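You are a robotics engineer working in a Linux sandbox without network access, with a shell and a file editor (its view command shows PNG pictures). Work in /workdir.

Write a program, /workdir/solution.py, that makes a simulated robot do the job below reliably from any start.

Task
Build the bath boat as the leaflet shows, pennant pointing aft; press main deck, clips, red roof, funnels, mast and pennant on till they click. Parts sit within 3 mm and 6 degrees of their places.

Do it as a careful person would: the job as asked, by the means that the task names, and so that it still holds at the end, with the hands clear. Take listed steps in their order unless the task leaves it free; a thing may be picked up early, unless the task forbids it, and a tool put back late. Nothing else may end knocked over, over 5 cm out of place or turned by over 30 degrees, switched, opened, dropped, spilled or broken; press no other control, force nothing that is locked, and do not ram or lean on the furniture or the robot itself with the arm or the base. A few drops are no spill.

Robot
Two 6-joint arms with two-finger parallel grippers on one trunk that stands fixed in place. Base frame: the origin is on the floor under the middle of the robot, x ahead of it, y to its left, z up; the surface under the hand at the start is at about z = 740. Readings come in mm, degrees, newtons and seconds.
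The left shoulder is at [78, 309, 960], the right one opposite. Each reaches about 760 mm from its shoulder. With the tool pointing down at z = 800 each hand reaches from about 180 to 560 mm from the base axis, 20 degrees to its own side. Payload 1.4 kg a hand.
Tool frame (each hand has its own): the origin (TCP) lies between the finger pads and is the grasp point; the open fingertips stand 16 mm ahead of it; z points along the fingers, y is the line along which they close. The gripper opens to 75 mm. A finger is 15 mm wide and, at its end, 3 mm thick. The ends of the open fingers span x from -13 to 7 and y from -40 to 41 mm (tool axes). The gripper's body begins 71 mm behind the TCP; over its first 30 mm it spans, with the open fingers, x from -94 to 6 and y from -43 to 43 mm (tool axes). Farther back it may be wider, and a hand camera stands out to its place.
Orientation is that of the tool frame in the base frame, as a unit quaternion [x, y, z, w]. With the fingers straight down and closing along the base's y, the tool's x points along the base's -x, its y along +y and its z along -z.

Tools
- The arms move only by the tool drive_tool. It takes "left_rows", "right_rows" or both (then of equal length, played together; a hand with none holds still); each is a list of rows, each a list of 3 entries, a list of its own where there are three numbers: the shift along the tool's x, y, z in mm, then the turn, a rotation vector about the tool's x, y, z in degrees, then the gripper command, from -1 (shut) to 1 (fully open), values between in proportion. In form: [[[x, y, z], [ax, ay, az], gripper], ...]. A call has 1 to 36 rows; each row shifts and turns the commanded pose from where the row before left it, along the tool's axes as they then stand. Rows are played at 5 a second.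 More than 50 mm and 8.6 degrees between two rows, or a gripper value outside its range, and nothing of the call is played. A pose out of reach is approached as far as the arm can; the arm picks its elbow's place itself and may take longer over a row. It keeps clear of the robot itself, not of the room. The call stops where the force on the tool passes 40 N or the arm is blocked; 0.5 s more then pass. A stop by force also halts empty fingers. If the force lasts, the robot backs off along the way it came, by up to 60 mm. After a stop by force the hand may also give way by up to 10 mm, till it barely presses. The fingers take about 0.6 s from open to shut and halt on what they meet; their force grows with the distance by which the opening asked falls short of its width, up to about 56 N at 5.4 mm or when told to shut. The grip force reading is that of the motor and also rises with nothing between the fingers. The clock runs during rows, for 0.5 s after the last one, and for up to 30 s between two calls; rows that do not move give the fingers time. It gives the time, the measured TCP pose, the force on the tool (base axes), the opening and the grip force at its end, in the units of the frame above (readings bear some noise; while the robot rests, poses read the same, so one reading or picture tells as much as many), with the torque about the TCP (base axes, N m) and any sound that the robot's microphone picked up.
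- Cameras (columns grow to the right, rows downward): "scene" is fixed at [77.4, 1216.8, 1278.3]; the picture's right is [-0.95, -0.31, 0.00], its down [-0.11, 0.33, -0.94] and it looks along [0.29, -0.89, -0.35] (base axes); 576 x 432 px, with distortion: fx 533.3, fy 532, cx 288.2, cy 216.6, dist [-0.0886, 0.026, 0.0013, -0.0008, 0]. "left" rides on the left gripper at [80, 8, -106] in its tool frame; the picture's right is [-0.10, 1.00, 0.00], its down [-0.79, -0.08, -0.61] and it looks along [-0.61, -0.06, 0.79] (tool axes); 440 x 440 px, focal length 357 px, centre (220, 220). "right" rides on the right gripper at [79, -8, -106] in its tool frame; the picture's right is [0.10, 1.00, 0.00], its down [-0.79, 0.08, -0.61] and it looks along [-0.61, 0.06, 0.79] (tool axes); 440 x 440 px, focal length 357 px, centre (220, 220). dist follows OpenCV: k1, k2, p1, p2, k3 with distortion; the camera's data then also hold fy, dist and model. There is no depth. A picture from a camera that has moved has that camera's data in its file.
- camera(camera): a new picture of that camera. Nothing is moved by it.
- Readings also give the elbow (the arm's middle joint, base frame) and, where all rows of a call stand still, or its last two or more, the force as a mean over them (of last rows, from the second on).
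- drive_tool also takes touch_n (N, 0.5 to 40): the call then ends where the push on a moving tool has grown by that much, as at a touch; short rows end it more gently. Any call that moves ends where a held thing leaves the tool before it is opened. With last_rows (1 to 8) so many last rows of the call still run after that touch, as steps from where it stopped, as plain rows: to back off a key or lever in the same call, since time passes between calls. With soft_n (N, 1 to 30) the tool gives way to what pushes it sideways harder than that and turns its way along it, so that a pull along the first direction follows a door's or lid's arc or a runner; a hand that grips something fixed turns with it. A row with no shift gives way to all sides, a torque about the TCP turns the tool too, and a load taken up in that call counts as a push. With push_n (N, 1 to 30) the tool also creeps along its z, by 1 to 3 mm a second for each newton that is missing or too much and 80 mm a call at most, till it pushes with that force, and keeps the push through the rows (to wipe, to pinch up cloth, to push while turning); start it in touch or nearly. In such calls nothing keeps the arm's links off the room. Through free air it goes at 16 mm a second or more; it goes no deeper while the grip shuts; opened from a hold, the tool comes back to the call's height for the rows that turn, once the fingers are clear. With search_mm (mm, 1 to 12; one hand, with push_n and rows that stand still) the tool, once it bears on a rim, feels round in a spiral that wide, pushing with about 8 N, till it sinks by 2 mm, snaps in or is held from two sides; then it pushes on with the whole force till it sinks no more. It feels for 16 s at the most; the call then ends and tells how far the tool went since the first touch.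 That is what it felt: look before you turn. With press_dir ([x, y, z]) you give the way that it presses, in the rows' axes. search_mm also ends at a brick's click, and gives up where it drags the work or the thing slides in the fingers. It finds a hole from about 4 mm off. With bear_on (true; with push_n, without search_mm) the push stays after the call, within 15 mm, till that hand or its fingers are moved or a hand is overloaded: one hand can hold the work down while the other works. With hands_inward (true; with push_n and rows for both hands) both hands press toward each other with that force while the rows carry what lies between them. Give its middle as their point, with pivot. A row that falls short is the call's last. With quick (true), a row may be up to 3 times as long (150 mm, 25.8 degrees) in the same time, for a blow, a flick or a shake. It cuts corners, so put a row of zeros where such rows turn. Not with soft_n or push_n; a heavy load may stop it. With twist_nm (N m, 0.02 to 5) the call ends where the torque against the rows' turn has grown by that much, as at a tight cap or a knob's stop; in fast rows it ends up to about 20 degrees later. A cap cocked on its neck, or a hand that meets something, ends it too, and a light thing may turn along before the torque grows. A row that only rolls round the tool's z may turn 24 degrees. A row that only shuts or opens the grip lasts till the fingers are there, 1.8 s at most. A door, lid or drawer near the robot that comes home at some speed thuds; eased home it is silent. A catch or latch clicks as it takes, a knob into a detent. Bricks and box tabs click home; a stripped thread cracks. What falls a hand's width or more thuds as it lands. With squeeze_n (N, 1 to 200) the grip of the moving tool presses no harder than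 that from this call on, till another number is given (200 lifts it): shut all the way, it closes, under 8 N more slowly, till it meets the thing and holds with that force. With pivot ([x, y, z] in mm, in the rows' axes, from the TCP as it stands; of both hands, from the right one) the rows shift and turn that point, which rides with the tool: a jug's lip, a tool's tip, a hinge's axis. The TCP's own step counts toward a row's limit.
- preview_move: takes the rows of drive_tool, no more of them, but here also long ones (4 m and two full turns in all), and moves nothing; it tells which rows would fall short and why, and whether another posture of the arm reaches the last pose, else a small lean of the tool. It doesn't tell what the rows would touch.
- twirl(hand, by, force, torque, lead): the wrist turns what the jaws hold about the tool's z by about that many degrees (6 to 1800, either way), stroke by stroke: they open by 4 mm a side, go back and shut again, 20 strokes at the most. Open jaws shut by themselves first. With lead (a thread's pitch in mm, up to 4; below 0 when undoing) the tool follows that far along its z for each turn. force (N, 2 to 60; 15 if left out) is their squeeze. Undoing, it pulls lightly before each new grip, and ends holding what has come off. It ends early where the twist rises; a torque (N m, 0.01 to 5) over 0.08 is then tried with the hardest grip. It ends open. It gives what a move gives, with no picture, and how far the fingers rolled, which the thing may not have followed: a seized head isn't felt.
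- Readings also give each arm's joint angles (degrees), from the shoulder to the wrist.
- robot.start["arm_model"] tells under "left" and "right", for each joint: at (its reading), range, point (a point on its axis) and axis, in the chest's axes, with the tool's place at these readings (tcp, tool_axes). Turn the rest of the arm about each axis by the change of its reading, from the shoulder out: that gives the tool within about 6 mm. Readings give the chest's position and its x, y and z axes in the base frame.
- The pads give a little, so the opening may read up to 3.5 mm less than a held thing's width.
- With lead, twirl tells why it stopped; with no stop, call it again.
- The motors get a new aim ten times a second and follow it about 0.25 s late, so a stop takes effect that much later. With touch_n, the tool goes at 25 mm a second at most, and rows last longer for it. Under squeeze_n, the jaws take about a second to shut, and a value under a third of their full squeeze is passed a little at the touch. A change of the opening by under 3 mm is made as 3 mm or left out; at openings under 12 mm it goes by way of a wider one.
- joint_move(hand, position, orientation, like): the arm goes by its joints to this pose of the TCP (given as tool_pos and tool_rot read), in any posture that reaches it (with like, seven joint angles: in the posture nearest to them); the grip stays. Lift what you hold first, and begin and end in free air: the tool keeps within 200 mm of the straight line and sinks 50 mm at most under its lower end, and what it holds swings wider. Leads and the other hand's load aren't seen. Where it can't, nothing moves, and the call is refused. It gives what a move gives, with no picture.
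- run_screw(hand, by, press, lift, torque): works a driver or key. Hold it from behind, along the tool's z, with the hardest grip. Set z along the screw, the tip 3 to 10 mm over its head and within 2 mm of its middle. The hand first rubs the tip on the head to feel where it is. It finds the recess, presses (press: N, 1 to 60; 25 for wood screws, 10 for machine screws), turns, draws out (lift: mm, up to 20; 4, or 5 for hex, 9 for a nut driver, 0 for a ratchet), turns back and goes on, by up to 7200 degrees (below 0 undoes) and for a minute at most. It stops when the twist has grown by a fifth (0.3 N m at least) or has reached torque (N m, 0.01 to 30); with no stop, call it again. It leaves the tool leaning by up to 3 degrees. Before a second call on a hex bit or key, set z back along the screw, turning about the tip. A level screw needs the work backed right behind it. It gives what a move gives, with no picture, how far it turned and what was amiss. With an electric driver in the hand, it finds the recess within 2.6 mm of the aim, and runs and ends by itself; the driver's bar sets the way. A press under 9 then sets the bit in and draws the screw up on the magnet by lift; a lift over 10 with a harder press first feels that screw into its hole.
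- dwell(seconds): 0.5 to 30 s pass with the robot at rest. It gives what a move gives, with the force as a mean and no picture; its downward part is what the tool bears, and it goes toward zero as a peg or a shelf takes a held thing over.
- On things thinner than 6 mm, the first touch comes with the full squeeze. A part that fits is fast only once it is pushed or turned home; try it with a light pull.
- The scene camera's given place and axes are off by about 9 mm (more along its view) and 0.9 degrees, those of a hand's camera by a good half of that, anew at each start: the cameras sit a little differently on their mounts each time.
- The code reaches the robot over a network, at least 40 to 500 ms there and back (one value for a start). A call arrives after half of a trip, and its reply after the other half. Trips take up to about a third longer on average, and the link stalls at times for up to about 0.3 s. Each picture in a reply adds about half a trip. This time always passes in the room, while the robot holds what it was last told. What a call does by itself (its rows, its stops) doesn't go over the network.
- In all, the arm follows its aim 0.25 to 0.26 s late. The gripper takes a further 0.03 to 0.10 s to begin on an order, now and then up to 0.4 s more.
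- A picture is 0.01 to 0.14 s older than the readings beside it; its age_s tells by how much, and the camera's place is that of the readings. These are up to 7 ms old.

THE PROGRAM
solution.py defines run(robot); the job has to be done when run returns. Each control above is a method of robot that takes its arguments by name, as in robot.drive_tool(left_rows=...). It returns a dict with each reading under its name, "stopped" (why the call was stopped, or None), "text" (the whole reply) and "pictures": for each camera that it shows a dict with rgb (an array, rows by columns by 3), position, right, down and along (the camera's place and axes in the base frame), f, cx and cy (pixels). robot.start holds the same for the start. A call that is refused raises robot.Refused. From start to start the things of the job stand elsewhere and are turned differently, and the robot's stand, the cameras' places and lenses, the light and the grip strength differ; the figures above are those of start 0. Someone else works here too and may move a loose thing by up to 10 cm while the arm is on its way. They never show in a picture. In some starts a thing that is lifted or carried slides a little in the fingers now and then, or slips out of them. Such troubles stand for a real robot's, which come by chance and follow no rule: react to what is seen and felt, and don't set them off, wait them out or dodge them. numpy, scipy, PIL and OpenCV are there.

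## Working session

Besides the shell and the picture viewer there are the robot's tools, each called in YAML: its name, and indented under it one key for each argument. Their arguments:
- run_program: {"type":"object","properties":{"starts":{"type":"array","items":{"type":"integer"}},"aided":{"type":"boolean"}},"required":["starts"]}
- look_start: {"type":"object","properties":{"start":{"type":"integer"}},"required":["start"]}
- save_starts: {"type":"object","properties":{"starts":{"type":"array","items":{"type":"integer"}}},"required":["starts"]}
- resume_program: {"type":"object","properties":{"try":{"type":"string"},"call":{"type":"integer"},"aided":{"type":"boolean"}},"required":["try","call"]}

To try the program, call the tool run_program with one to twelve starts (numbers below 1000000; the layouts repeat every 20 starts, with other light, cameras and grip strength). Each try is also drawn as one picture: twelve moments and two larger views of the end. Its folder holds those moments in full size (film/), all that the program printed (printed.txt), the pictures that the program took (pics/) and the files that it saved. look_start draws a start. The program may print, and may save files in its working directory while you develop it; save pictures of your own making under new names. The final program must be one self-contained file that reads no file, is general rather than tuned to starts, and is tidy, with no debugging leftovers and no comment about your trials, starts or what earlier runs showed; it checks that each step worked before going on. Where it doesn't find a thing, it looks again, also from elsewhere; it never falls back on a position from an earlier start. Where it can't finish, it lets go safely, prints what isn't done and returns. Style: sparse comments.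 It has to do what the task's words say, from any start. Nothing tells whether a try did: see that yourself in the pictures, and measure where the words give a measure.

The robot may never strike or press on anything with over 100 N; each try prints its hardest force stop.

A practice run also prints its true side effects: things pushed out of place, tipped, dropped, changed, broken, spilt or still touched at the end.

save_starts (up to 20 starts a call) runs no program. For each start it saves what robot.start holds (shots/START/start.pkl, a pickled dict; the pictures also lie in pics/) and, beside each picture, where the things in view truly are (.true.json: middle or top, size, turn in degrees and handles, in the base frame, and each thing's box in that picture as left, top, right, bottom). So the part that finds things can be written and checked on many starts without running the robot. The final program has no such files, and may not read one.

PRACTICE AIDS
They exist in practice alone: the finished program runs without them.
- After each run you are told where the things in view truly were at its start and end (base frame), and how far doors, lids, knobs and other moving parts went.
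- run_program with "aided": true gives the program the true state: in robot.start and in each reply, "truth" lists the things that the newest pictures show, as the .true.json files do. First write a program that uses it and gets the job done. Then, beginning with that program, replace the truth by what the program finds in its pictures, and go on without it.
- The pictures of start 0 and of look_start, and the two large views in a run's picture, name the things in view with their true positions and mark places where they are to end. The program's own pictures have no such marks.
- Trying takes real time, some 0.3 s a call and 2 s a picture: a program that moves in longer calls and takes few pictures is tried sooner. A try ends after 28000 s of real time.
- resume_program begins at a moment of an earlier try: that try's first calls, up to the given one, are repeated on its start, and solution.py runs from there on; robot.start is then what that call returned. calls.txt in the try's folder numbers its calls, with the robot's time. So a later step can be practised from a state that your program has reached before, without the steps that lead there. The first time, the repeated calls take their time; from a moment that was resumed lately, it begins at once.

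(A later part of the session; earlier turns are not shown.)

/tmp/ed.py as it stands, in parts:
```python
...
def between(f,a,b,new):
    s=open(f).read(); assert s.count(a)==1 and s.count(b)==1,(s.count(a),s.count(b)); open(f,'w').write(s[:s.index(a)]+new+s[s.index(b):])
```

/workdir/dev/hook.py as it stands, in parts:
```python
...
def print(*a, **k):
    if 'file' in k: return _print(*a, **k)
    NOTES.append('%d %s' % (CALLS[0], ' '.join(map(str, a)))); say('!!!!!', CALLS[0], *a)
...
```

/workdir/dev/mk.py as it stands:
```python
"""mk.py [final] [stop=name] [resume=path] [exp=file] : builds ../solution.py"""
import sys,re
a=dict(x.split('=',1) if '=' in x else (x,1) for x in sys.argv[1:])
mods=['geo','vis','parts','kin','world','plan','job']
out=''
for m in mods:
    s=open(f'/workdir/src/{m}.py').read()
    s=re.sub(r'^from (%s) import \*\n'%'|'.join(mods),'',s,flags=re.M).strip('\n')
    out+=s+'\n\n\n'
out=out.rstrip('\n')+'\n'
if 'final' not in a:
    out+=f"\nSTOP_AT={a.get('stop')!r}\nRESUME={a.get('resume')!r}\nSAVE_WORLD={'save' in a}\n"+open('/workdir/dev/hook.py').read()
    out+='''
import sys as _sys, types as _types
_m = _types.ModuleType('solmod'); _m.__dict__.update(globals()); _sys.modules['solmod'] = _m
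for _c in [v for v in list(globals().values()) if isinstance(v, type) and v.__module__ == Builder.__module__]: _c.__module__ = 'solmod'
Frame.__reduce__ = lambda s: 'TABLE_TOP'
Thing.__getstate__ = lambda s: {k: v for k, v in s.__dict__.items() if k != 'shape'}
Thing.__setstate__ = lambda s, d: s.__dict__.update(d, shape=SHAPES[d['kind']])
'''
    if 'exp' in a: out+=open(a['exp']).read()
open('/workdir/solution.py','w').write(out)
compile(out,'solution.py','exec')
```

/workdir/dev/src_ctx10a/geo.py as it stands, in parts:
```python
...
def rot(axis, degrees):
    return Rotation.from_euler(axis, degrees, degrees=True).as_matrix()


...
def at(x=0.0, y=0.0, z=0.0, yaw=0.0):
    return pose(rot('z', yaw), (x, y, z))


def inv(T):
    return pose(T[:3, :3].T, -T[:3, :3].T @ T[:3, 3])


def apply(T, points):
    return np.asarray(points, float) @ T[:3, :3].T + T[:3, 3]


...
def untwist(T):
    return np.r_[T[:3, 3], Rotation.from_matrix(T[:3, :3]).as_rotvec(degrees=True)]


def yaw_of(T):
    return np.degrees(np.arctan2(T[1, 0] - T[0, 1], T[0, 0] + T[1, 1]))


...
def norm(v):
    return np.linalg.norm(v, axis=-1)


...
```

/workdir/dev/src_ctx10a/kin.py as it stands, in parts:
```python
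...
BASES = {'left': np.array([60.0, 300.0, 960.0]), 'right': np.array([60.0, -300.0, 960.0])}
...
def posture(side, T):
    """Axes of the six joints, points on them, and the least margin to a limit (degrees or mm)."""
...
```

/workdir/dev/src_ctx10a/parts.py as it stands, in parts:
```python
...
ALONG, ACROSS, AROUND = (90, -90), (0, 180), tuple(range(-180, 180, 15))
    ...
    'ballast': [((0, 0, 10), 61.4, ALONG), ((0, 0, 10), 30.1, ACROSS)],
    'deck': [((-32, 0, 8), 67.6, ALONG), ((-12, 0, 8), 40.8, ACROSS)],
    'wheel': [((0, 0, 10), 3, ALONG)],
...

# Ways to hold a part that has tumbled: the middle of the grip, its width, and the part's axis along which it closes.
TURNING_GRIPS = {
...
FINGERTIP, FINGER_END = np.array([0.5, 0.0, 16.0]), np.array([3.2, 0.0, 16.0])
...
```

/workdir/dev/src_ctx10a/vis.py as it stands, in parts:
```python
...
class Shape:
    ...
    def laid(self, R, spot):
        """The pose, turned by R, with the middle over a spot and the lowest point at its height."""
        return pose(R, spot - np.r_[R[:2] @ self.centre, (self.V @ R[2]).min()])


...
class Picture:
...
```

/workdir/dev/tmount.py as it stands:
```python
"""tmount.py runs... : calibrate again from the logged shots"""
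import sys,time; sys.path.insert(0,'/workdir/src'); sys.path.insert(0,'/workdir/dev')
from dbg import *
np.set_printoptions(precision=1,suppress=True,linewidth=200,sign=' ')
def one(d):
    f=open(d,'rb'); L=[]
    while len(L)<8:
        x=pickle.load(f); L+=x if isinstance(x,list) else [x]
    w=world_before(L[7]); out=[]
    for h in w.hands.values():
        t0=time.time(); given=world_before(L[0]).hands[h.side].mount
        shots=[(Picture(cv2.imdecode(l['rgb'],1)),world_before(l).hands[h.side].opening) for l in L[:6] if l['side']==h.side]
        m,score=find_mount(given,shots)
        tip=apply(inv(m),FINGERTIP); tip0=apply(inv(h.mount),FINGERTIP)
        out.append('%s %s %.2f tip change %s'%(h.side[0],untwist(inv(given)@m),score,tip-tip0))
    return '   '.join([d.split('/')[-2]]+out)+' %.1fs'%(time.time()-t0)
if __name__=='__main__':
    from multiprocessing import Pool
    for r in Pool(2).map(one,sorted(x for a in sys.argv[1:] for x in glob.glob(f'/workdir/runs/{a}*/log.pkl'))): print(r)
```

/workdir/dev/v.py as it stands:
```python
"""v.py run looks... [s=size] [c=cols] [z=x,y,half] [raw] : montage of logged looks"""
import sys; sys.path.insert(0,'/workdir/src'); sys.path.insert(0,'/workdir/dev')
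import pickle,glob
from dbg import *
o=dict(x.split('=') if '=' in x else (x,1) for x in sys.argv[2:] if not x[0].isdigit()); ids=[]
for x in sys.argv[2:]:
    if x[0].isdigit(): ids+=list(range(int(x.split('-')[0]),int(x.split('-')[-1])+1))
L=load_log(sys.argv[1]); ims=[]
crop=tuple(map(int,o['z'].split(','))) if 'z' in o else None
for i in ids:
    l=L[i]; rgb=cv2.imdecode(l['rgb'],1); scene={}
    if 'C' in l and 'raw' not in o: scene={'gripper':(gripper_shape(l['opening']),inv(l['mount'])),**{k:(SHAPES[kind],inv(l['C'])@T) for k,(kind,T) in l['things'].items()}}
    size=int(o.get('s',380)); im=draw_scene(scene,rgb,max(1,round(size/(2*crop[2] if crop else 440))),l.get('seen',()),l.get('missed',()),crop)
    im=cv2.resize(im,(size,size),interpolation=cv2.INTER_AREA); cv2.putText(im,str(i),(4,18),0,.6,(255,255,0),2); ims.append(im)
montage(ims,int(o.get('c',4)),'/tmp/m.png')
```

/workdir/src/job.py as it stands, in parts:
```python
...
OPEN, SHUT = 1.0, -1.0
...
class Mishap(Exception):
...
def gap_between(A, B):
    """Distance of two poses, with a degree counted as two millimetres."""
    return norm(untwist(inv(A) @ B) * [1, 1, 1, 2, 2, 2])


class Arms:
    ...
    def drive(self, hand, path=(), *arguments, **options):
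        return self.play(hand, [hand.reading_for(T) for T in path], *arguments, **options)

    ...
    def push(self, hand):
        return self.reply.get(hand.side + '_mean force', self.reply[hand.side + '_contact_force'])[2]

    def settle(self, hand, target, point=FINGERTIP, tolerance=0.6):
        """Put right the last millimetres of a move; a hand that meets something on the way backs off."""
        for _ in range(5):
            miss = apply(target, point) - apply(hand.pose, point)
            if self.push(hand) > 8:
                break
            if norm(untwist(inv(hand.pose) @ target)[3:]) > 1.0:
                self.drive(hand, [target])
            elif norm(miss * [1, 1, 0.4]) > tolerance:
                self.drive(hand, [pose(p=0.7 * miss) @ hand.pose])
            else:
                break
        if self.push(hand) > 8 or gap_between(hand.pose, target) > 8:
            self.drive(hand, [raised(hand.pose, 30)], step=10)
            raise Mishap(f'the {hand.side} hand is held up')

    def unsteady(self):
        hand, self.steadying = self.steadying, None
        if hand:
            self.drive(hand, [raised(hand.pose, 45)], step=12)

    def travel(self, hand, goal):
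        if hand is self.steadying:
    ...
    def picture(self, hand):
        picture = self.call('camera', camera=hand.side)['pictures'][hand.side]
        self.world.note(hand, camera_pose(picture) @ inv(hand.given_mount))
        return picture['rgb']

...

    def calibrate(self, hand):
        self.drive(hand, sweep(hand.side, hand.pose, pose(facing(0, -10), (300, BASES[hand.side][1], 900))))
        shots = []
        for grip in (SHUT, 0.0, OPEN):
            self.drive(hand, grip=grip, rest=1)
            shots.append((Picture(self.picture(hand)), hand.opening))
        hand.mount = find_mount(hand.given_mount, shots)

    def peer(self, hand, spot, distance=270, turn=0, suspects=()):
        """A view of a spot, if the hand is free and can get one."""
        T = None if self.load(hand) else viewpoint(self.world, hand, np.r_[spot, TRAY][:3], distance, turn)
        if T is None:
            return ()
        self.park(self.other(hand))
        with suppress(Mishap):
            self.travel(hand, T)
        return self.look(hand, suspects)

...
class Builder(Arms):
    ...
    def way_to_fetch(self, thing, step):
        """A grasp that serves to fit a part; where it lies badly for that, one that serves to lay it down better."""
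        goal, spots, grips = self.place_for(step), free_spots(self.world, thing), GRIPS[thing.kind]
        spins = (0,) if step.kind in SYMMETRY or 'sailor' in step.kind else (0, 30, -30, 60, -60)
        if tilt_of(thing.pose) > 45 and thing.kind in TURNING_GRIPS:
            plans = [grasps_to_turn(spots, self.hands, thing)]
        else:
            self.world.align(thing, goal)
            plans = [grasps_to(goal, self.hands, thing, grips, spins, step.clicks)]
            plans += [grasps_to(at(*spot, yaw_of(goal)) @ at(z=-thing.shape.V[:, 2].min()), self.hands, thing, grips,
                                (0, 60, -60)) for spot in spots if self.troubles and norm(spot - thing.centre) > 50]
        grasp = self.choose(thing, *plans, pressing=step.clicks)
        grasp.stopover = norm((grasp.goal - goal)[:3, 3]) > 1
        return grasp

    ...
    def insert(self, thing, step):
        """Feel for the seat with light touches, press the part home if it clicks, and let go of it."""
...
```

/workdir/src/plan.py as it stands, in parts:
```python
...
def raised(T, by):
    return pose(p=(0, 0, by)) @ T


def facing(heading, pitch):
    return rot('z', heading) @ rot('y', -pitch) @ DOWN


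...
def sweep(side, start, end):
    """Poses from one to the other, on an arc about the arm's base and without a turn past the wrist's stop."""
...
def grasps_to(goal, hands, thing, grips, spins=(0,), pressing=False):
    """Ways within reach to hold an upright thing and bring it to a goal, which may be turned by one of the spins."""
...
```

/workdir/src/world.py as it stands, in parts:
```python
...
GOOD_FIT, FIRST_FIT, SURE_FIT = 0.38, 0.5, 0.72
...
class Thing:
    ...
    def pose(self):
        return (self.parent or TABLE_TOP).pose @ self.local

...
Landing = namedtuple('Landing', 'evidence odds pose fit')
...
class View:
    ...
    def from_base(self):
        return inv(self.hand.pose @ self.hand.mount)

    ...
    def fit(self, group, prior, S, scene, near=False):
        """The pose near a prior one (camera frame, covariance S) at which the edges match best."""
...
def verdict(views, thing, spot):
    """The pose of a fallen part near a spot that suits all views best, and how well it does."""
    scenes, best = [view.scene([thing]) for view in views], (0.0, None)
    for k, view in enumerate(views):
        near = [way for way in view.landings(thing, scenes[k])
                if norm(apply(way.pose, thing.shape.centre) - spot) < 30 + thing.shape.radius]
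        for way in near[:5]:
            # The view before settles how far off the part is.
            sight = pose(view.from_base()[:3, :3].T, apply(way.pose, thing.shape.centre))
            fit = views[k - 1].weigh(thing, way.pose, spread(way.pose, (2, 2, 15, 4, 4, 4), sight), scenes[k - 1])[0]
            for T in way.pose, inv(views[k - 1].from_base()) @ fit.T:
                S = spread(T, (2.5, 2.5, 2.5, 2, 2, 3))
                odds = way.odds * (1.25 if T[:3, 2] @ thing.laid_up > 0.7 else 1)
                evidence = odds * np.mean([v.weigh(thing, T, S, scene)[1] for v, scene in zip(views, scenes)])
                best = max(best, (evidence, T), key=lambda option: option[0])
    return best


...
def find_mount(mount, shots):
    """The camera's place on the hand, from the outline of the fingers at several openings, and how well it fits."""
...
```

```bash
cd /workdir; export OMP_NUM_THREADS=1 OPENBLAS_NUM_THREADS=1; python3 - <<'EOF'
s=open('/workdir/dev/tmount.py').read()
s=s.replace("if __name__","def safe(d):\n    try: return one(d)\n    except Exception as e: return d.split('/')[-2]+' '+repr(e)[:50]\nif __name__").replace("map(one,","map(safe,")
open('/workdir/dev/tmount.py','w').write(s)
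EOF
python3 dev/tmount.py 044 039 043 041_start2 015 027 021 2>/dev/null
```

```text
015_start24 error("OpenCV(4.12.0) /io/opencv/modules/imgproc/s
015_start25 error("OpenCV(4.12.0) /io/opencv/modules/imgproc/s
015_start26 error("OpenCV(4.12.0) /io/opencv/modules/imgproc/s
015_start27 error("OpenCV(4.12.0) /io/opencv/modules/imgproc/s
015_start28 error("OpenCV(4.12.0) /io/opencv/modules/imgproc/s
015_start29 error("OpenCV(4.12.0) /io/opencv/modules/imgproc/s
015_start30 error("OpenCV(4.12.0) /io/opencv/modules/imgproc/s
015_start31 error("OpenCV(4.12.0) /io/opencv/modules/imgproc/s
015_start32 error("OpenCV(4.12.0) /io/opencv/modules/imgproc/s
015_start33 error("OpenCV(4.12.0) /io/opencv/modules/imgproc/s
015_start34 error("OpenCV(4.12.0) /io/opencv/modules/imgproc/s
015_start35 error("OpenCV(4.12.0) /io/opencv/modules/imgproc/s
021_start0 EOFError('Ran out of input')
021_start2 EOFError('Ran out of input')
021_start4 EOFError('Ran out of input')
021_start6 EOFError('Ran out of input')
027_start12   l [-5.  -1.3  9.1  0.2 -0.1  0.4] 0.56 tip change [-0.  0. -0.]   r [ 0.2 -2.4  0.2  0.2 -0.2  0.1] 0.72 tip change [-0. -0.  0.] 0.8s
027_start15   l [-4.4  5.1  3.1  0.   0.1  0.1] 0.65 tip change [-0.  0. -0.]   r [-0.4 -2.1  2.1  0.5  0.1  0.3] 0.74 tip change [ 0.  0. -0.] 0.8s
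027_start16   l [-2.7  1.6 11.5 -0.2  0.1 -0.2] 0.64 tip change [ 0.  0. -0.]   r [ 3.  -2.6 -4.4  0.3 -0.7 -0.2] 0.73 tip change [-0. -0.  0.] 0.8s
039_start37   l [ 3.   6.9  3.5  0.1  0.6  0.1] 0.86 tip change [ 0.  0. -0.]   r [ 5.  -3.9 -2.5  0.1 -0.2 -0.1] 0.73 tip change [-0.  0.  0.] 0.7s
039_start38   l [-1.8  3.4  6.8 -0.  -0.   0.3] 0.76 tip change [-0.  0. -0.]   r [ 2.8  5.9  9.5  0.3 -0.4  0.4] 0.72 tip change [-0.  0. -0.] 0.8s
039_start40   l [ 4.8 -0.3  7.8 -0.5  0.8  0.2] 0.84 tip change [ 0.  0. -0.]   r [ 1.8 -1.  -1.6 -0.3 -0.7 -0.3] 0.77 tip change [-0. -0.  0.] 0.8s
039_start42   l [-1.   0.7  3.9 -0.1  0.8 -0.5] 0.78 tip change [ 0.  0. -0.]   r [ 3.3  1.2  0.7 -0.2 -0.4 -0.5] 0.64 tip change [ 0.  0. -0.] 0.7s
041_start2   l [-1.9 -0.3 -4.6  0.3  0.4 -0. ] 0.79 tip change [-0. -0.  0.]   r [ 3.2  2.9 -1.4 -0.4 -0.3  0. ] 0.73 tip change [-0. -0.  0.] 0.7s
043_start0   l [  0.8   3.2 -11.8  -0.4   0.4   0.3] 0.83 tip change [ 0.  0.  0.]   r [-0.1  1.3 -0.2  0.2  0.  -0.4] 0.75 tip change [-0.  0.  0.] 0.7s
043_start3   l [ 3.4 -4.6  0.2  0.2  0.3 -0.1] 0.85 tip change [ 0. -0. -0.]   r [-0.6 -2.7 -4.   0.5 -0.1  0.1] 0.82 tip change [-0. -0.  0.] 0.7s
043_start4   l [-1.8 -1.3 -0.9  0.6  0.2  0.7] 0.83 tip change [-0.  0.  0.]   r [-0.8 -1.   1.1 -0.1 -0.   0.2] 0.82 tip change [-0.  0. -0.] 0.7s
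043_start5   l [-3.   3.8 -1.1 -0.1  0.3 -0.3] 0.74 tip change [-0. -0. -0.]   r [ 4.  -4.2 -8.9  0.4 -0.3 -0.3] 0.75 tip change [ 0. -0.  0.] 0.7s
044_start54   l [-4.8  5.1  2.2  0.  -0.1  0.3] 0.65 tip change [-0.  -0.4 -0.7]   r [ 4.2  1.3 -0.3 -0.3 -0.6  0.6] 0.67 tip change [ 0. -0.  0.] 0.7s
044_start55   l [-6.2 -2.1 -3.2  0.2 -0.3  0. ] 0.60 tip change [ 0.  0.  0.]   r [ -2.7  -3.  -11.2  -0.2  -0.5  -0.4] 0.85 tip change [ 0. -0.  0.] 0.7s
044_start56   l [-1.4 -2.8 -0.6 -0.1  0.2  0.1] 0.77 tip change [ 0. -0.  0.]   r [ -5.   -5.2 -19.3   0.2  -0.5   0.4] 0.84 tip change [ 1.8  0.7  8.6] 0.7s
044_start57   l [ 3.  -1.7 16.1 -0.1  0.7  0.2] 0.79 tip change [ 0. -0. -0.]   r [ 3.1  6.3  6.  -0.3 -0.2  0.2] 0.68 tip change [-0.  0. -0.] 0.7s
044_start58   l [-1.4 -0.7  2.9  0.5  0.4  0.2] 0.77 tip change [ 0.  0. -0.]   r [-1.9 -1.9 -1.  -0.1 -0.2  0.5] 0.83 tip change [ 0.  0.  0.] 0.7s
044_start59   l [ 2.8 -0.6 -1.1 -0.4  0.5 -0.3] 0.80 tip change [ 0. -0.  0.]   r [-2.3 -0.4 -7.5  0.2 -0.2  0.4] 0.79 tip change [ 0. -0.  0.] 0.7s
044_start60   l [-1.   2.4  6.8 -0.3 -0.2  0.1] 0.78 tip change [-0.  0. -0.]   r [-1.5 -4.4 -2.2  0.1 -0.1  0.3] 0.78 tip change [ 0. -0.  0.] 0.7s
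044_start61   l [-6.5 -4.1 -4.4  0.4  0.2  0.3] 0.55 tip change [ 0.  0.  0.]   r [ 2.6 -5.3  2.4 -0.1  0.1  0.4] 0.69 tip change [ 0.  0. -0.] 0.7s
```

```bash
cd /workdir; export OMP_NUM_THREADS=1 OPENBLAS_NUM_THREADS=1; awk '$1>=100 && $1<=135 || $1=="!!!!!"' runs/044_start58/debug.txt | cut -c1-150 | head -50; grep -n "VERDICT\|grasp" runs/044_start58/debug.txt | tail -12 | cut -c1-200;  awk '$1>=455 && $1<=500' runs/044_start58/debug.txt | grep LOOK | cut -c1-190; python3 dev/v.py 044_start58 41-52 s=300 c=6
```

```text
 100  l d[ 261.   381.9    4.5] e[-2.7  0.8 -0.6] F[ 2  1  0] o74.9    
 101 LOOK#34 l deck:84 MISS[]      0.2s
 102  l d[  3.2  -0.8 -33.2] e[ 0.6  1.   4.7] F[-3  0  1] o74.9    
 103  l d[  0.5   0.4 -28.1] e[ 1.   0.6  0.5] F[ 1  0  1] o74.9    
 104 LOOK#35 l deck:80 MISS[]      0.4s
 105  l d[-0.8 -0.1 -2.4] e[ 0.8  0.1 -0.7] F[ 6  2  2] o74.9    
 106  l d[-0.3 -0.1 -0.3] e[ 0.7 -0.  -0.5] F[ 4  1  3] o74.9    
 107  l d[-0.5 -0.1 -0.1] e[ 0.3 -0.1 -0.3] F[-1  0  2] o74.9    
 108  l d[-0.5 -0.4 -0.1] e F[-1  0  1] o67.2    
 109  l d[-5.  -0.5 25.5] e[-4.7 -0.4 -4.2] F[ 4  1 -2] o67.2    
 110 LOOK#36 l deck:71 MISS[] slip[ 0.7 -0.   0.2 -0.1 -0.4 -0.1]     0.4s
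 111  l d[-15.2 -61.9  44.8] e[256.8 284.6  -2.8] F[ 2  1  0] o0.0   stopped:stopped in row 5 (left hand): the held thing left the tool; the commanded
!!!!! 111 Trouble: the deck slipped out of the fingers
 112  l d[-15.  -10.3  25.9] e[-0.3  0.9 -2. ] F[ 3  0  0] o0.0    
 113  l d[-27.9 -23.4  29.3] e[ 1.6 -2.1  3.6] F[-6  0 -1] o74.9    
 114 LOOK#37 l  MISS['deck 3']      8.9s
 115  l d[-0.4 77.9 -2.6] e[ 1.1  2.9  1.2] F[-7 -1 -1] o74.9    
 116 LOOK#38 l clip:96 MISS[]      8.5s
 117  l d[  -4.2 -149.4   -5. ] e[-3.  -1.1 -3.8] F[ 4 -1  0] o74.9    
 118 LOOK#39 l  MISS[]      8.2s
 119  l d[58.  74.4 -4.3] e[-0.1  0.3  3. ] F[-7  0 -1] o74.9    
 120 LOOK#40 l  MISS[]      7.9s
 121  l d[-124.8   -0.1   12. ] e[-0.9  0.1  0.1] F[ 7  1  0] o74.9    
 122 LOOK#41 l wheel:85 cabin:90 clip:76 clip:85 deck:91 MISS[]   FOUND['deck 3']   7.2s
 123  l d[109.2  23.5 -48.9] e[ 1.3  1.5 -2.3] F[-7  0  0] o74.9    
 124 LOOK#42 l deck:84 cabin:98 clip:84 MISS[]      0.4s
 125  l d[-10.2  50.5   3.8] e[-2.9 -0.  -0.7] F[ 4  1  0] o74.9    
 126 LOOK#43 l deck:87 clip:81 sun:66 MISS[]      0.3s
 127  l d[  2.4 -26.2   2.3] e[ 0.5 -1.   0.4] F[ 7  1  0] o74.9    
 128 LOOK#44 l deck:88 MISS[]      0.4s
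 129  l d[-31.9 -45.9  36.1] e[ 1.2 -0.3 -2.5] F[ 5  0  0] o74.9    
 130 LOOK#45 l clip:95 MISS[]      9.2s
 131  l d[-18.   -5.6   2.2] e[-2.1  1.4 -0.4] F[ 6  0  0] o74.9    
 132 LOOK#46 l clip:89 clip:79 MISS[]      9.5s
 133  l d[59.3 53.1 -7. ] e[ 1.4  2.   3.8] F[-6  0 -1] o74.9    
 134 LOOK#47 l  MISS[]      9.0s
 135  l d[-56.9  60.1   4. ] e[-0.2 -3.5 -3.5] F[ 3  1  0] o74.9    
!!!!! 216 Trouble: the deck is not to be seen
!!!!! 319 Trouble: the deck is not to be seen
!!!!! 422 Trouble: the deck is not to be seen
!!!!! 475 Trouble: the hull is not where it was
!!!!! 481 Trouble: the hull is not where it was
!!!!! 487 Trouble: the hull is not where it was
!!!!! 500 Not fitted: deck, wheel, port clip, starboard clip, cabin, sun deck, life ring, wheelhouse, roof, orange sailor, green sailor, blue sailor, 
288:   VERDICT deck 3 3 views 0.15 [ 622.1  303.   762.9] down [ 0. -0. -1.] z [-0. -0.  1.] 20s
308:   VERDICT deck 3 3 views 0.22 [ 619.1  304.7  758.9] down [-0.  0. -1.] z [ 0.  0.  1.] 21s
357:   VERDICT deck 3 3 views 0.21 [ 619.7  294.5  754.8] down [ 0.  0. -1.] z [ 0. -0.  1.] 20s
374:   VERDICT deck 3 3 views 0.22 [ 618.5  309.8  760.6] down [-0.   0.1 -1. ] z [ 0.1  0.   1. ] 23s
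383:   VERDICT deck 3 3 views 0.21 [ 617.8  310.3  762.9] down [-0.   0.1 -1. ] z [ 0.1  0.   1. ] 22s
398:   VERDICT deck 3 3 views 0.22 [ 618.8  295.1  757.7] down [-0.  0. -1.] z [ 0.  0.  1.] 22s
418:   VERDICT deck 3 3 views 0.21 [ 619.   306.4  758.1] down [-0.  0. -1.] z [ 0.  0.  1.] 20s
467:   VERDICT deck 3 3 views 0.32 [ 621.4  413.3  753.6] down [ 0. -0. -1.] z [ 0.  0.  1.] 24s
468:   grasp NONE deck 3 [ 621.4  413.4  743.7] [ 0. -0. -1.]
469:   grasp deck 3 left yaw -1 pitch 20 -> 20 spin -60 at [-32.   0.   8.] cost 12.1 thing [ 621.4  413.4  743.7] 88.5 down [ 0. -0. -1.] 0.0s
494:   VERDICT deck 3 3 views 0.80 [ 360.9  430.9  759.6] down [-0.1  0.  -1. ] z [-0.1 -0.   1. ] 29s
495:   grasp deck 3 left yaw 32 pitch 13 -> 10 spin 0 at [-12.   0.   8.] cost 2.8 thing [ 361.8  431.2  749.8] 31.9 down [-0.1  0.  -1. ] 0.0s
 459 LOOK#191 l deck:41 cabin:91 MISS[]    MOVED['deck 3[ 4.8  4.6  9.9]']  0.3s
 462 LOOK#193+ l hull:83 cabin:83 wheel:74 clip:87 deck:83 MISS[]    MOVED['deck 3[ 61.4  40.1  10.9]']  8.0s
 465 LOOK#195+ l cabin:83 wheel:70 clip:90 deck:80 MISS[]    MOVED['deck 3[ 61.2  40.   10.8]']  7.5s
 467 LOOK#196 l deck:85 cabin:95 MISS[]      0.3s
 470 LOOK#197 l deck:74 cabin:91 MISS[]      0.3s
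 473 LOOK#198 l deck:72 cabin:98 clip:89 MISS[]      0.3s
 475 LOOK#199 l deck:66 mast:86 crown:88 funne:98 MISS[]  rel [-2.8 -3.5 41.9 -0.2 -0.   0.1]    0.4s
 478 LOOK#200 r hull:79 balla:91 motor:82 wheel:80 cabin:94 MISS[]   FOUND['hull 0']   0.4s
 481 LOOK#201 l deck:65 mast:64 funne:98 orang:68 crown:92 MISS[]  rel [ 2.1  0.2 41.8 -0.2  0.2  0.7]    0.5s
 484 LOOK#202 r hull:79 balla:90 motor:79 wheel:81 cabin:94 MISS[]   FOUND['hull 0']   0.4s
 487 LOOK#203 l deck:71 mast:50 funne:95 orang:71 crown:92 MISS[] slip[ 0.9  0.   3.   0.4 -2.1 -0.3] rel [-4.   2.9 39.9 -0.5 -1.7  0.3]    0.4s
 489 LOOK#204 l deck:78 cabin:87 MISS[]      0.4s
 491 LOOK#205 l deck:74 MISS[]      0.4s
```

View /tmp/m.png

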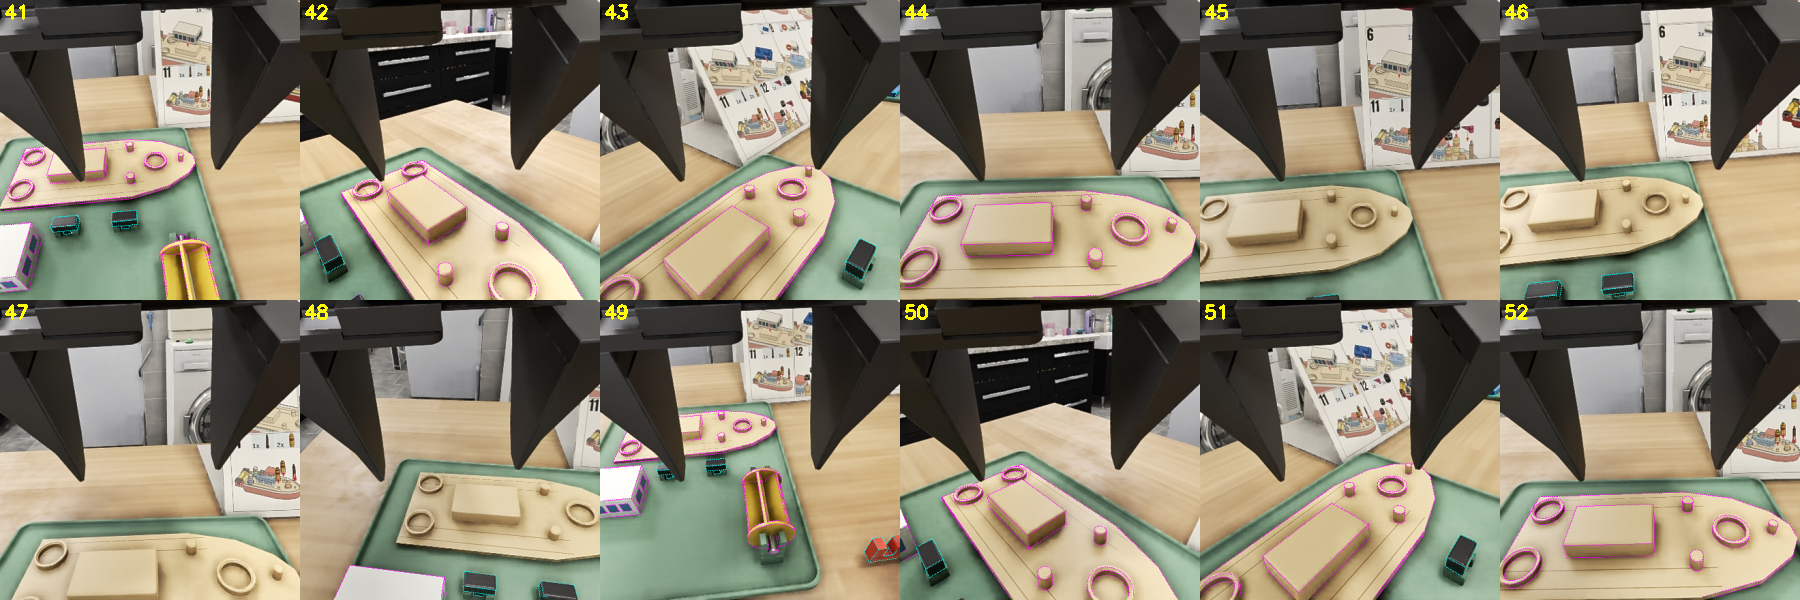

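```bash
cd /workdir; export OMP_NUM_THREADS=1 OPENBLAS_NUM_THREADS=1; sed -n '460,520p' runs/044_start58/debug.txt | cut -c1-170 | head -5; grep -n "LOOK#196" runs/044_start58/debug.txt; tail -62 runs/044_start58/debug.txt | cut -c1-220 | sed 's/  */ /g'; python3 dev/v.py 044_start58 196-205 s=300 c=5
```

```text
 433 LOOK#182 l cabin:91 wheel:66 clip:82 clip:90 deck:91 MISS[]   FOUND['deck 3']   8.5s
 434  l d[ 97.7 -18.8 -43.4] e[-1.3  0.6  1. ] F[ 0  0  0] o74.9    
 435 LOOK#183 l deck:84 cabin:96 clip:83 MISS[]      0.4s
 436  l d[-6.5 47.1 -3.7] e[-2.2  0.6 -2.9] F[ 6  1  0] o74.9    
 437 LOOK#184 l deck:87 clip:86 MISS[]      0.4s
497: 467 LOOK#196 l deck:85 cabin:95 MISS[]      0.3s
 445 LOOK#187 l deck:64 clip:89 MISS[] 0.5s
 446 l d[ 1.7 -0.7 0.2] e[ 0.4 0.1 -0.5] F[-10 -2 0] o74.9 
 447 l d[ 0.2 -1. 0.8] e F[-6 -1 1] o67.2 
 448 l d[-0.5 -0.2 27.6] e[-0.8 0.3 -2.9] F[-4 -1 -1] o67.2 
 449 LOOK#188 l deck:55 MISS[] 0.4s
 450 l d[-286.5 23.8 35.7] e[-0.7 -0.4 -1.1] F[ 3 2 -2] o67.2 
 451 LOOK#189 l deck:49 MISS[] 0.6s
 452 l d[ 0.2 0.4 -47.8] e[-0.7 -0.2 1.8] F[-2 0 0] o67.2 
 453 LOOK#190 l deck:54 MISS[] 0.4s
 454 l d[ 2.9 3.4 -7.1] e[ 2.2 3.2 0.2] F[-3 -2 5] o67.2 T 
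 455 l d[ 1.8 3. -1.8] e[ 4. 6.3 1.5] F[-4 -2 8] o67.2 T 
 456 l d[-0.7 -2.6 -1.3] e F[-1 -1 3] o74.9 T 
 457 l d[ 0.7 0.5 43.5] e[ 0.7 0.5 -1.5] F[ 2 0 -3] o74.9 
 458 l d[-34.3 -23.2 29.5] e[ 0.6 1.3 1.3] F[ 4 1 -1] o74.9 
 459 LOOK#191 l deck:41 cabin:91 MISS[] MOVED['deck 3[ 4.8 4.6 9.9]'] 0.3s
 460 l d[-7.8 9.5 -3. ] e[ 1.1 -0.9 -0.9] F[ 3 1 -1] o74.9 
 462 LOOK#193+ l hull:83 cabin:83 wheel:74 clip:87 deck:83 MISS[] MOVED['deck 3[ 61.4 40.1 10.9]'] 8.0s
 463 l d[-1.5 -6.9 0.2] e[-1.3 0.1 0.1] F[-3 -2 0] o74.9 
 465 LOOK#195+ l cabin:83 wheel:70 clip:90 deck:80 MISS[] MOVED['deck 3[ 61.2 40. 10.8]'] 7.5s
 VERDICT deck 3 3 views 0.80 [ 360.9 430.9 759.6] down [-0.1 0. -1. ] z [-0.1 -0. 1. ] 29s
 grasp deck 3 left yaw 32 pitch 13 -> 10 spin 0 at [-12. 0. 8.] cost 2.8 thing [ 361.8 431.2 749.8] 31.9 down [-0.1 0. -1. ] 0.0s
 466 l d[ 54.2 37.3 -16.3] e[-1.1 -1.3 2. ] F[-2 -2 1] o74.9 
 467 LOOK#196 l deck:85 cabin:95 MISS[] 0.3s
 468 l d[ -0.9 3.2 -29.9] e[ 0.2 1. 0.2] F[-2 -1 2] o55.0 
 469 l d[ 0.5 -1.7 -26.5] e[-0.5 0.5 -1.6] F[-3 -2 1] o55.0 
 470 LOOK#197 l deck:74 cabin:91 MISS[] 0.3s
 471 l d[ 0.4 0. -0.1] e F[ 0 0 1] o39.0 
 472 l d[ 0.4 -1. 29.1] e[ 0.4 -0.6 -0.7] F[-1 0 -3] o39.0 
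 473 LOOK#198 l deck:72 cabin:98 clip:89 MISS[] 0.3s
 474 l d[ 14.4 -384.7 40.4] e[-2.4 1.7 -0.8] F[-1 0 -1] o39.0 rel [-1.1 -3.3 43.2 0.1 -0.3 0.2] 
 475 LOOK#199 l deck:66 mast:86 crown:88 funne:98 MISS[] rel [-2.8 -3.5 41.9 -0.2 -0. 0.1] 0.4s
!!!!! 475 Trouble: the hull is not where it was
===== deck call 475 t 1992.2
 476 l d[-57.3 335.6 91.9] e[ 5.1 1. 2.3] F[ 4 2 0] o39.0 
 477 r d[ 42.1 393.5 -41.4] e[-1.1 1.4 0.9] F[-4 -5 0] o74.9 
 478 LOOK#200 r hull:79 balla:91 motor:82 wheel:80 cabin:94 MISS[] FOUND['hull 0'] 0.4s
 479 r d[ -40.4 -396.9 45.3] e[-1. -1.6 0.6] F[ 3 -1 0] o74.9 
 480 l d[ 61.5 -341.8 -91.3] e[ 0.3 -3.4 -1.1] F[ 1 0 0] o39.0 rel [ 3.3 0. 42.8 -0. 0.1 0.7] 
 481 LOOK#201 l deck:65 mast:64 funne:98 orang:68 crown:92 MISS[] rel [ 2.1 0.2 41.8 -0.2 0.2 0.7] 0.5s
!!!!! 481 Trouble: the hull is not where it was
===== deck call 481 t 2009.4
 482 l d[-66.9 338.9 90.9] e[-0.7 -0.6 1.3] F[ 1 0 -2] o39.0 
 483 r d[ 44.8 396. -40.6] e[ 1.8 0.2 3.2] F[-4 -4 -1] o74.9 
 484 LOOK#202 r hull:79 balla:90 motor:79 wheel:81 cabin:94 MISS[] FOUND['hull 0'] 0.4s
 485 r d[ -45.5 -394. 45.2] e[-3.3 -0.1 3.4] F[ 2 0 1] o74.9 
 486 l d[ 69.4 -333.8 -89.5] e[ 3.2 2.9 -0.7] F[ 2 -2 -1] o39.0 rel [-2.8 2.7 43.3 -0.1 0.2 0.1] 
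 487 LOOK#203 l deck:71 mast:50 funne:95 orang:71 crown:92 MISS[] slip[ 0.9 0. 3. 0.4 -2.1 -0.3] rel [-4. 2.9 39.9 -0.5 -1.7 0.3] 0.4s
!!!!! 487 Trouble: the hull is not where it was
 488 l d[-70.1 336.2 28.8] e[-1.6 -0.1 -2.6] F[ 3 2 -1] o39.0 
 489 LOOK#204 l deck:78 cabin:87 MISS[] 0.4s
 490 l d[ -1.5 2.9 -86.9] e[-1. 2.2 0.3] F[ 0 -2 0] o39.0 
 491 LOOK#205 l deck:74 MISS[] 0.4s
 492 l d[ 1. -2.8 -6.7] e[ 0.1 -1. -0.3] F[ 0 0 1] o39.0 T 
 493 l d[ 0.3 -0.6 -3.2] e[ 0.4 -1.6 -0.5] F[-1 0 1] o39.0 T 
 494 l d[-0.8 0.2 -3.2] e[-0.5 -1.4 -0.7] F[ 0 0 1] o39.0 T 
 495 l d[ 0.4 0.1 -3. ] e[-0.1 -1.3 -0.7] F[-1 -1 1] o39.0 T 
 496 l d[-0.5 0.5 -0.7] e[-0.6 -0.8 1.6] F[-1 -1 7] o39.0 T 
 497 l d[-0.4 0.3 -1.3] e F[-1 -1 2] o55.0 T 
 498 l d[-1.1 -1.4 44.7] e[-1.1 -1.5 -0.3] F[ 0 0 -2] o55.0 
 499 l d[ 0.1 -1.3 52.6] e[ 0.1 -1.3 0.2] F[ 4 1 -1] o55.0 
 500 l d[ 2.7 1.3 65.5] e[ 1.1 0.7 -0.8] F[ 3 1 1] o74.9 
!!!!! 500 Not fitted: deck, wheel, port clip, starboard clip, cabin, sun deck, life ring, wheelhouse, roof, orange sailor, green sailor, blue sailor, mast, port funnel, starboard funnel, pennant, port crown, starboard cr
```

View /tmp/m.png

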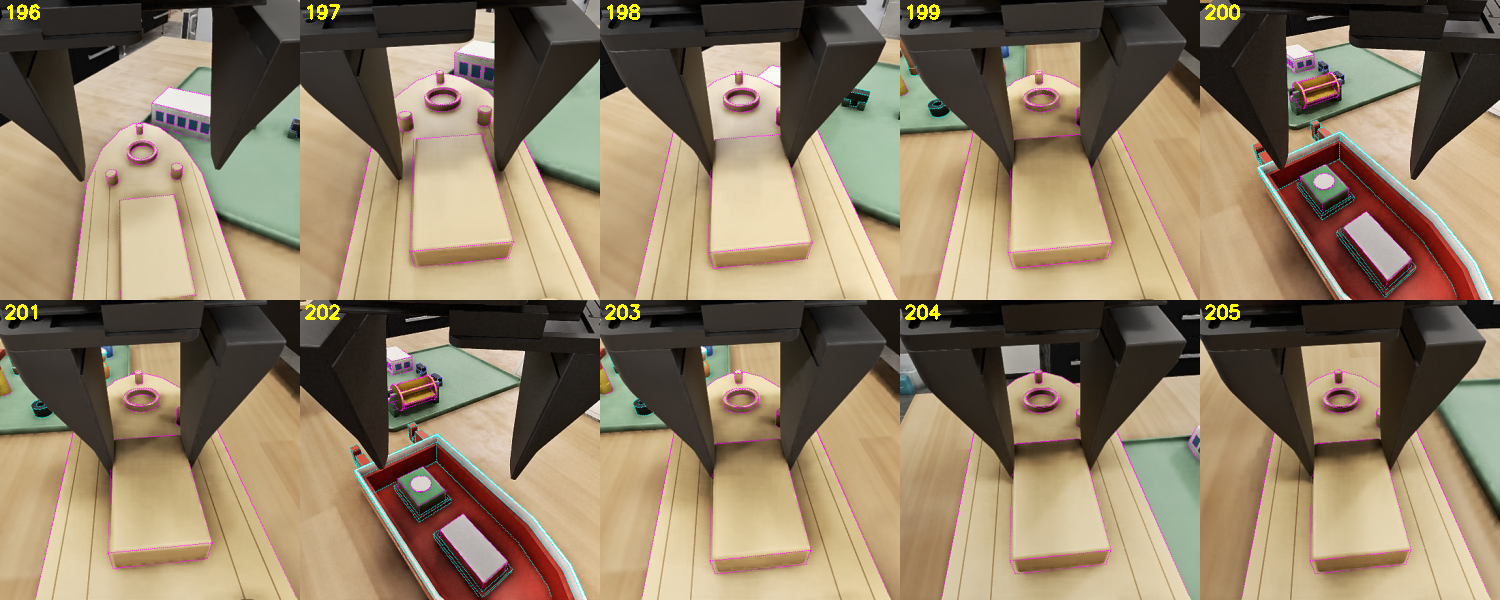

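```bash
cd /workdir; export OMP_NUM_THREADS=1 OPENBLAS_NUM_THREADS=1; cat > /tmp/e1.py <<'EOF'
import sys; sys.path.insert(0,'/workdir/dev'); from ed import *
sub('world','''                if norm(apply(way.pose, thing.shape.centre) - spot) < 30 + thing.shape.radius]
        for way in near[:5]:
''','''                if norm(apply(way.pose, thing.shape.centre) - spot) < 30 + thing.shape.radius][:5]
        if thing in view:
            near.append(Landing(0, 0.8, inv(view.from_base()) @ view.seen[thing].T, view.seen[thing]))
        for way in near:
''')
sub('parts',"""    'deck': [((-32, 0, 8), 67.6, ALONG), ((-12, 0, 8), 40.8, ACROSS)],""","""    'deck': [((-32, 0, 8), 67.6, ALONG)],""")
sub('parts',"""# Ways to hold a part that has tumbled:""","""# Held so, a part hides the boat from the camera and can only be laid down elsewhere.
SHIFTING_GRIPS = {'deck': [((-12, 0, 8), 40.8, ACROSS)]}

# Ways to hold a part that has tumbled:""")
sub('job','''            plans += [grasps_to(at(*spot, yaw_of(goal)) @ at(z=-thing.shape.V[:, 2].min()), self.hands, thing, grips,
                                (0, 60, -60)) for spot in spots if self.troubles and norm(spot - thing.centre) > 50]
''','''            plans += [grasps_to(thing.shape.laid(rot('z', yaw_of(goal)), spot), self.hands, thing,
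                                grips + SHIFTING_GRIPS.get(thing.kind, []), (0, 60, -60))
                      for spot in spots if self.troubles and norm(spot - thing.centre) > 50]
''')
between('job','''    def settle(self, hand''','''    def unsteady(self):''','''    def settle(self, hand, target, point=FINGERTIP, tolerance=0.6):
        """Put right the last millimetres of a move; a hand that meets something stays a little higher, or backs off."""
        lifts = [1.5, 1.5]
        for _ in range(6):
            if self.push(hand) > 6 and lifts:
                target = raised(target, lifts.pop())
                self.drive(hand, [target])
                continue
            miss = apply(target, point) - apply(hand.pose, point)
            if self.push(hand) > 8:
                break
            if norm(untwist(inv(hand.pose) @ target)[3:]) > 1.0:
                self.drive(hand, [target])
            elif norm(miss * [1, 1, 0.4]) > tolerance:
                self.drive(hand, [pose(p=0.7 * miss) @ hand.pose])
            else:
                break
        if self.push(hand) > 8 or gap_between(hand.pose, target) > 8:
            self.drive(hand, [raised(hand.pose, 30)], step=10)
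            raise Mishap(f'the {hand.side} hand is held up')

''')
between('job','''    def calibrate(self, hand):''','''    def peer(self, hand''','''    def calibrate(self, hand):
        """Find the camera's place on the hand, if need be against several backgrounds."""
        fits = []
        for x, y in (300, 1), (320, 0.6), (260, 1.4):
            self.drive(hand, sweep(hand.side, hand.pose, pose(facing(0, -10), (x, y * BASES[hand.side][1], 900))))
            shots = []
            for grip in (SHUT, 0.0, OPEN):
                self.drive(hand, grip=grip, rest=1)
                shots.append((Picture(self.picture(hand)), hand.opening))
            fits.append(find_mount(hand.given_mount, shots))
            hand.mount, score = max(fits, key=lambda fit: fit[1])
            if score > FIRST_FIT:
                break

''')
EOF
python3 /tmp/e1.py; python3 dev/v.py 044_start61 0-5 s=300 c=6 raw; ls runs/044_start58/ck_* runs/044_start56/ck_*; grep -n "^ *11[0-2]\b" runs/044_start58/calls.txt | cut -c1-200
```

```text
runs/044_start56/ck_112.pkl
runs/044_start56/ck_142.pkl
runs/044_start56/ck_169.pkl
runs/044_start56/ck_185.pkl
runs/044_start56/ck_192.pkl
runs/044_start56/ck_199.pkl
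runs/044_start56/ck_206.pkl
runs/044_start56/ck_214.pkl
runs/044_start56/ck_222.pkl
runs/044_start56/ck_34.pkl
runs/044_start56/ck_39.pkl
runs/044_start56/ck_86.pkl
runs/044_start58/ck_111.pkl
runs/044_start58/ck_216.pkl
runs/044_start58/ck_319.pkl
runs/044_start58/ck_34.pkl
runs/044_start58/ck_422.pkl
runs/044_start58/ck_475.pkl
runs/044_start58/ck_481.pkl
runs/044_start58/ck_72.pkl
runs/044_start58/ck_99.pkl
110:110 162.0 s camera
111:111 164.8 s drive_tool
112:112 166.8 s drive_tool
```

View /tmp/m.png

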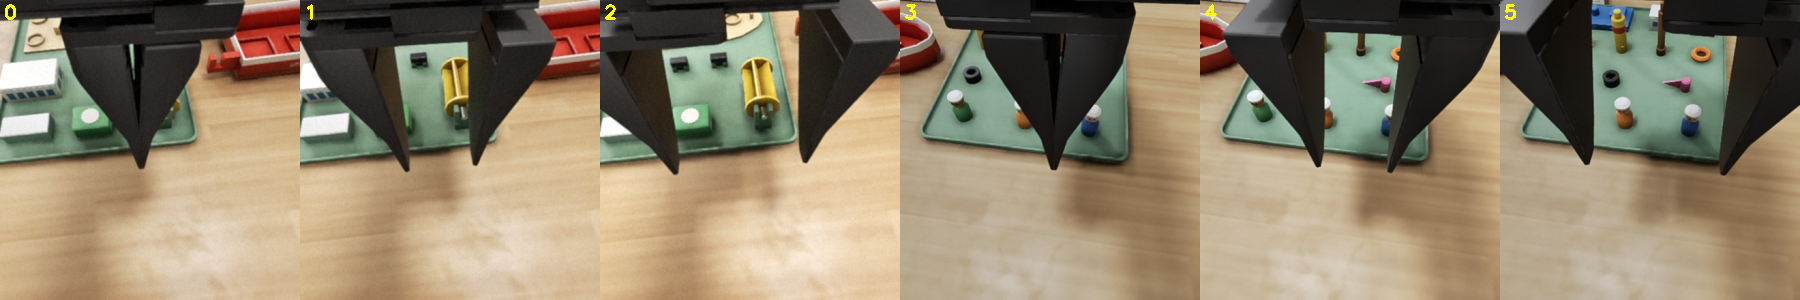

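```bash
cd /workdir; export OMP_NUM_THREADS=1 OPENBLAS_NUM_THREADS=1; python3 - <<'EOF'
import sys; sys.path.insert(0,'/workdir/src')
from job import *
for side in BASES:
    for x,y in (300, 1), (320, 0.6), (260, 1.4):
        print(side,x,y,round(posture(side,pose(facing(0,-10),(x,y*BASES[side][1],900)))[2]))
EOF
python3 dev/mk.py resume=/workdir/runs/044_start58/ck_111.pkl stop="port clip"
```

```text
left 300 1 22
left 320 0.6 19
left 260 1.4 23
right 300 1 22
right 320 0.6 19
right 260 1.4 23
```

resume_program:
  try: "044_start58"
  call: 111

```text
start 58: the program ran to its end; ended at 343 s after 77 calls; force stops 0; side effects: none; picture: runs/045_start58/film.png
truly, at the start (base frame, mm): boat hull middle [514.0, 57.0, 762.0], turned -86.0 degrees; ballast weight middle [438.0, 450.0, 755.0], turned -91.0 degrees; clockwork motor middle [437.0, 365.0, 757.0], turned -91.0 degrees; paddle wheel middle [463.0, 272.0, 775.0], turned -91.0 degrees; saloon cabin middle [515.0, 449.0, 760.0], turned -91.0 degrees; sun deck middle [653.0, -173.0, 757.0], turned -91.0 degrees; wheelhouse middle [652.0, -268.0, 758.0], turned -91.0 degrees; life ring middle [577.0, -342.0, 749.0], turned -91.0 degrees; funnel crown middle [504.0, -151.0, 752.0], turned -91.0 degrees; funnel crown middle [503.0, -211.0, 752.0], turned -91.0 degrees; blue sailor middle [429.0, -331.0, 767.0], turned -91.0 degrees; green sailor middle [431.0, -161.0, 767.0], turned -91.0 degrees; orange sailor middle [430.0, -246.0, 767.0], turned -91.0 degrees; boat deck middle [641.0, 361.0, 755.0], turned -91.0 degrees; axle clip middle [544.0, 383.0, 756.0], turned -91.0 degrees; axle clip middle [544.0, 323.0, 756.0], turned -91.0 degrees
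truly, at the end (base frame, mm): boat hull middle [371.0, 46.0, 762.0], turned -90.0 degrees; paddle wheel middle [372.0, 173.0, 770.0], turned -90.0 degrees; saloon cabin middle [515.0, 449.0, 760.0], turned -91.0 degrees; sun deck middle [653.0, -173.0, 757.0], turned -91.0 degrees; wheelhouse middle [652.0, -268.0, 758.0], turned -91.0 degrees; life ring middle [577.0, -342.0, 749.0], turned -91.0 degrees; funnel crown middle [504.0, -151.0, 752.0], turned -91.0 degrees; funnel crown middle [503.0, -211.0, 752.0], turned -91.0 degrees; blue sailor middle [429.0, -331.0, 767.0], turned -91.0 degrees; green sailor middle [431.0, -161.0, 767.0], turned -91.0 degrees; orange sailor middle [430.0, -246.0, 767.0], turned -91.0 degrees; boat deck middle [371.0, 25.0, 785.0], turned -90.0 degrees; axle clip middle [544.0, 383.0, 756.0], turned -91.0 degrees; axle clip middle [544.0, 323.0, 756.0], turned -91.0 degrees; wheelhouse roof middle [652.0, -343.0, 751.0], turned -91.0 degrees; funnel middle [579.0, -152.0, 778.0], turned -91.0 degrees

named 5 calls 188 looks 23 real 192 cpu 73
```

```bash
cd /workdir; rm -rf dev/src_ctx10b; cp -r src dev/src_ctx10b; python3 dev/mk.py; tail -c 300 solution.py; grep -n "^STOP_AT\|^RESUME" solution.py
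```

```text
s()) if isinstance(v, type) and v.__module__ == Builder.__module__]: _c.__module__ = 'solmod'
Frame.__reduce__ = lambda s: 'TABLE_TOP'
Thing.__getstate__ = lambda s: {k: v for k, v in s.__dict__.items() if k != 'shape'}
Thing.__setstate__ = lambda s, d: s.__dict__.update(d, shape=SHAPES[d['kind']])
2012:STOP_AT=None
2013:RESUME=None
```

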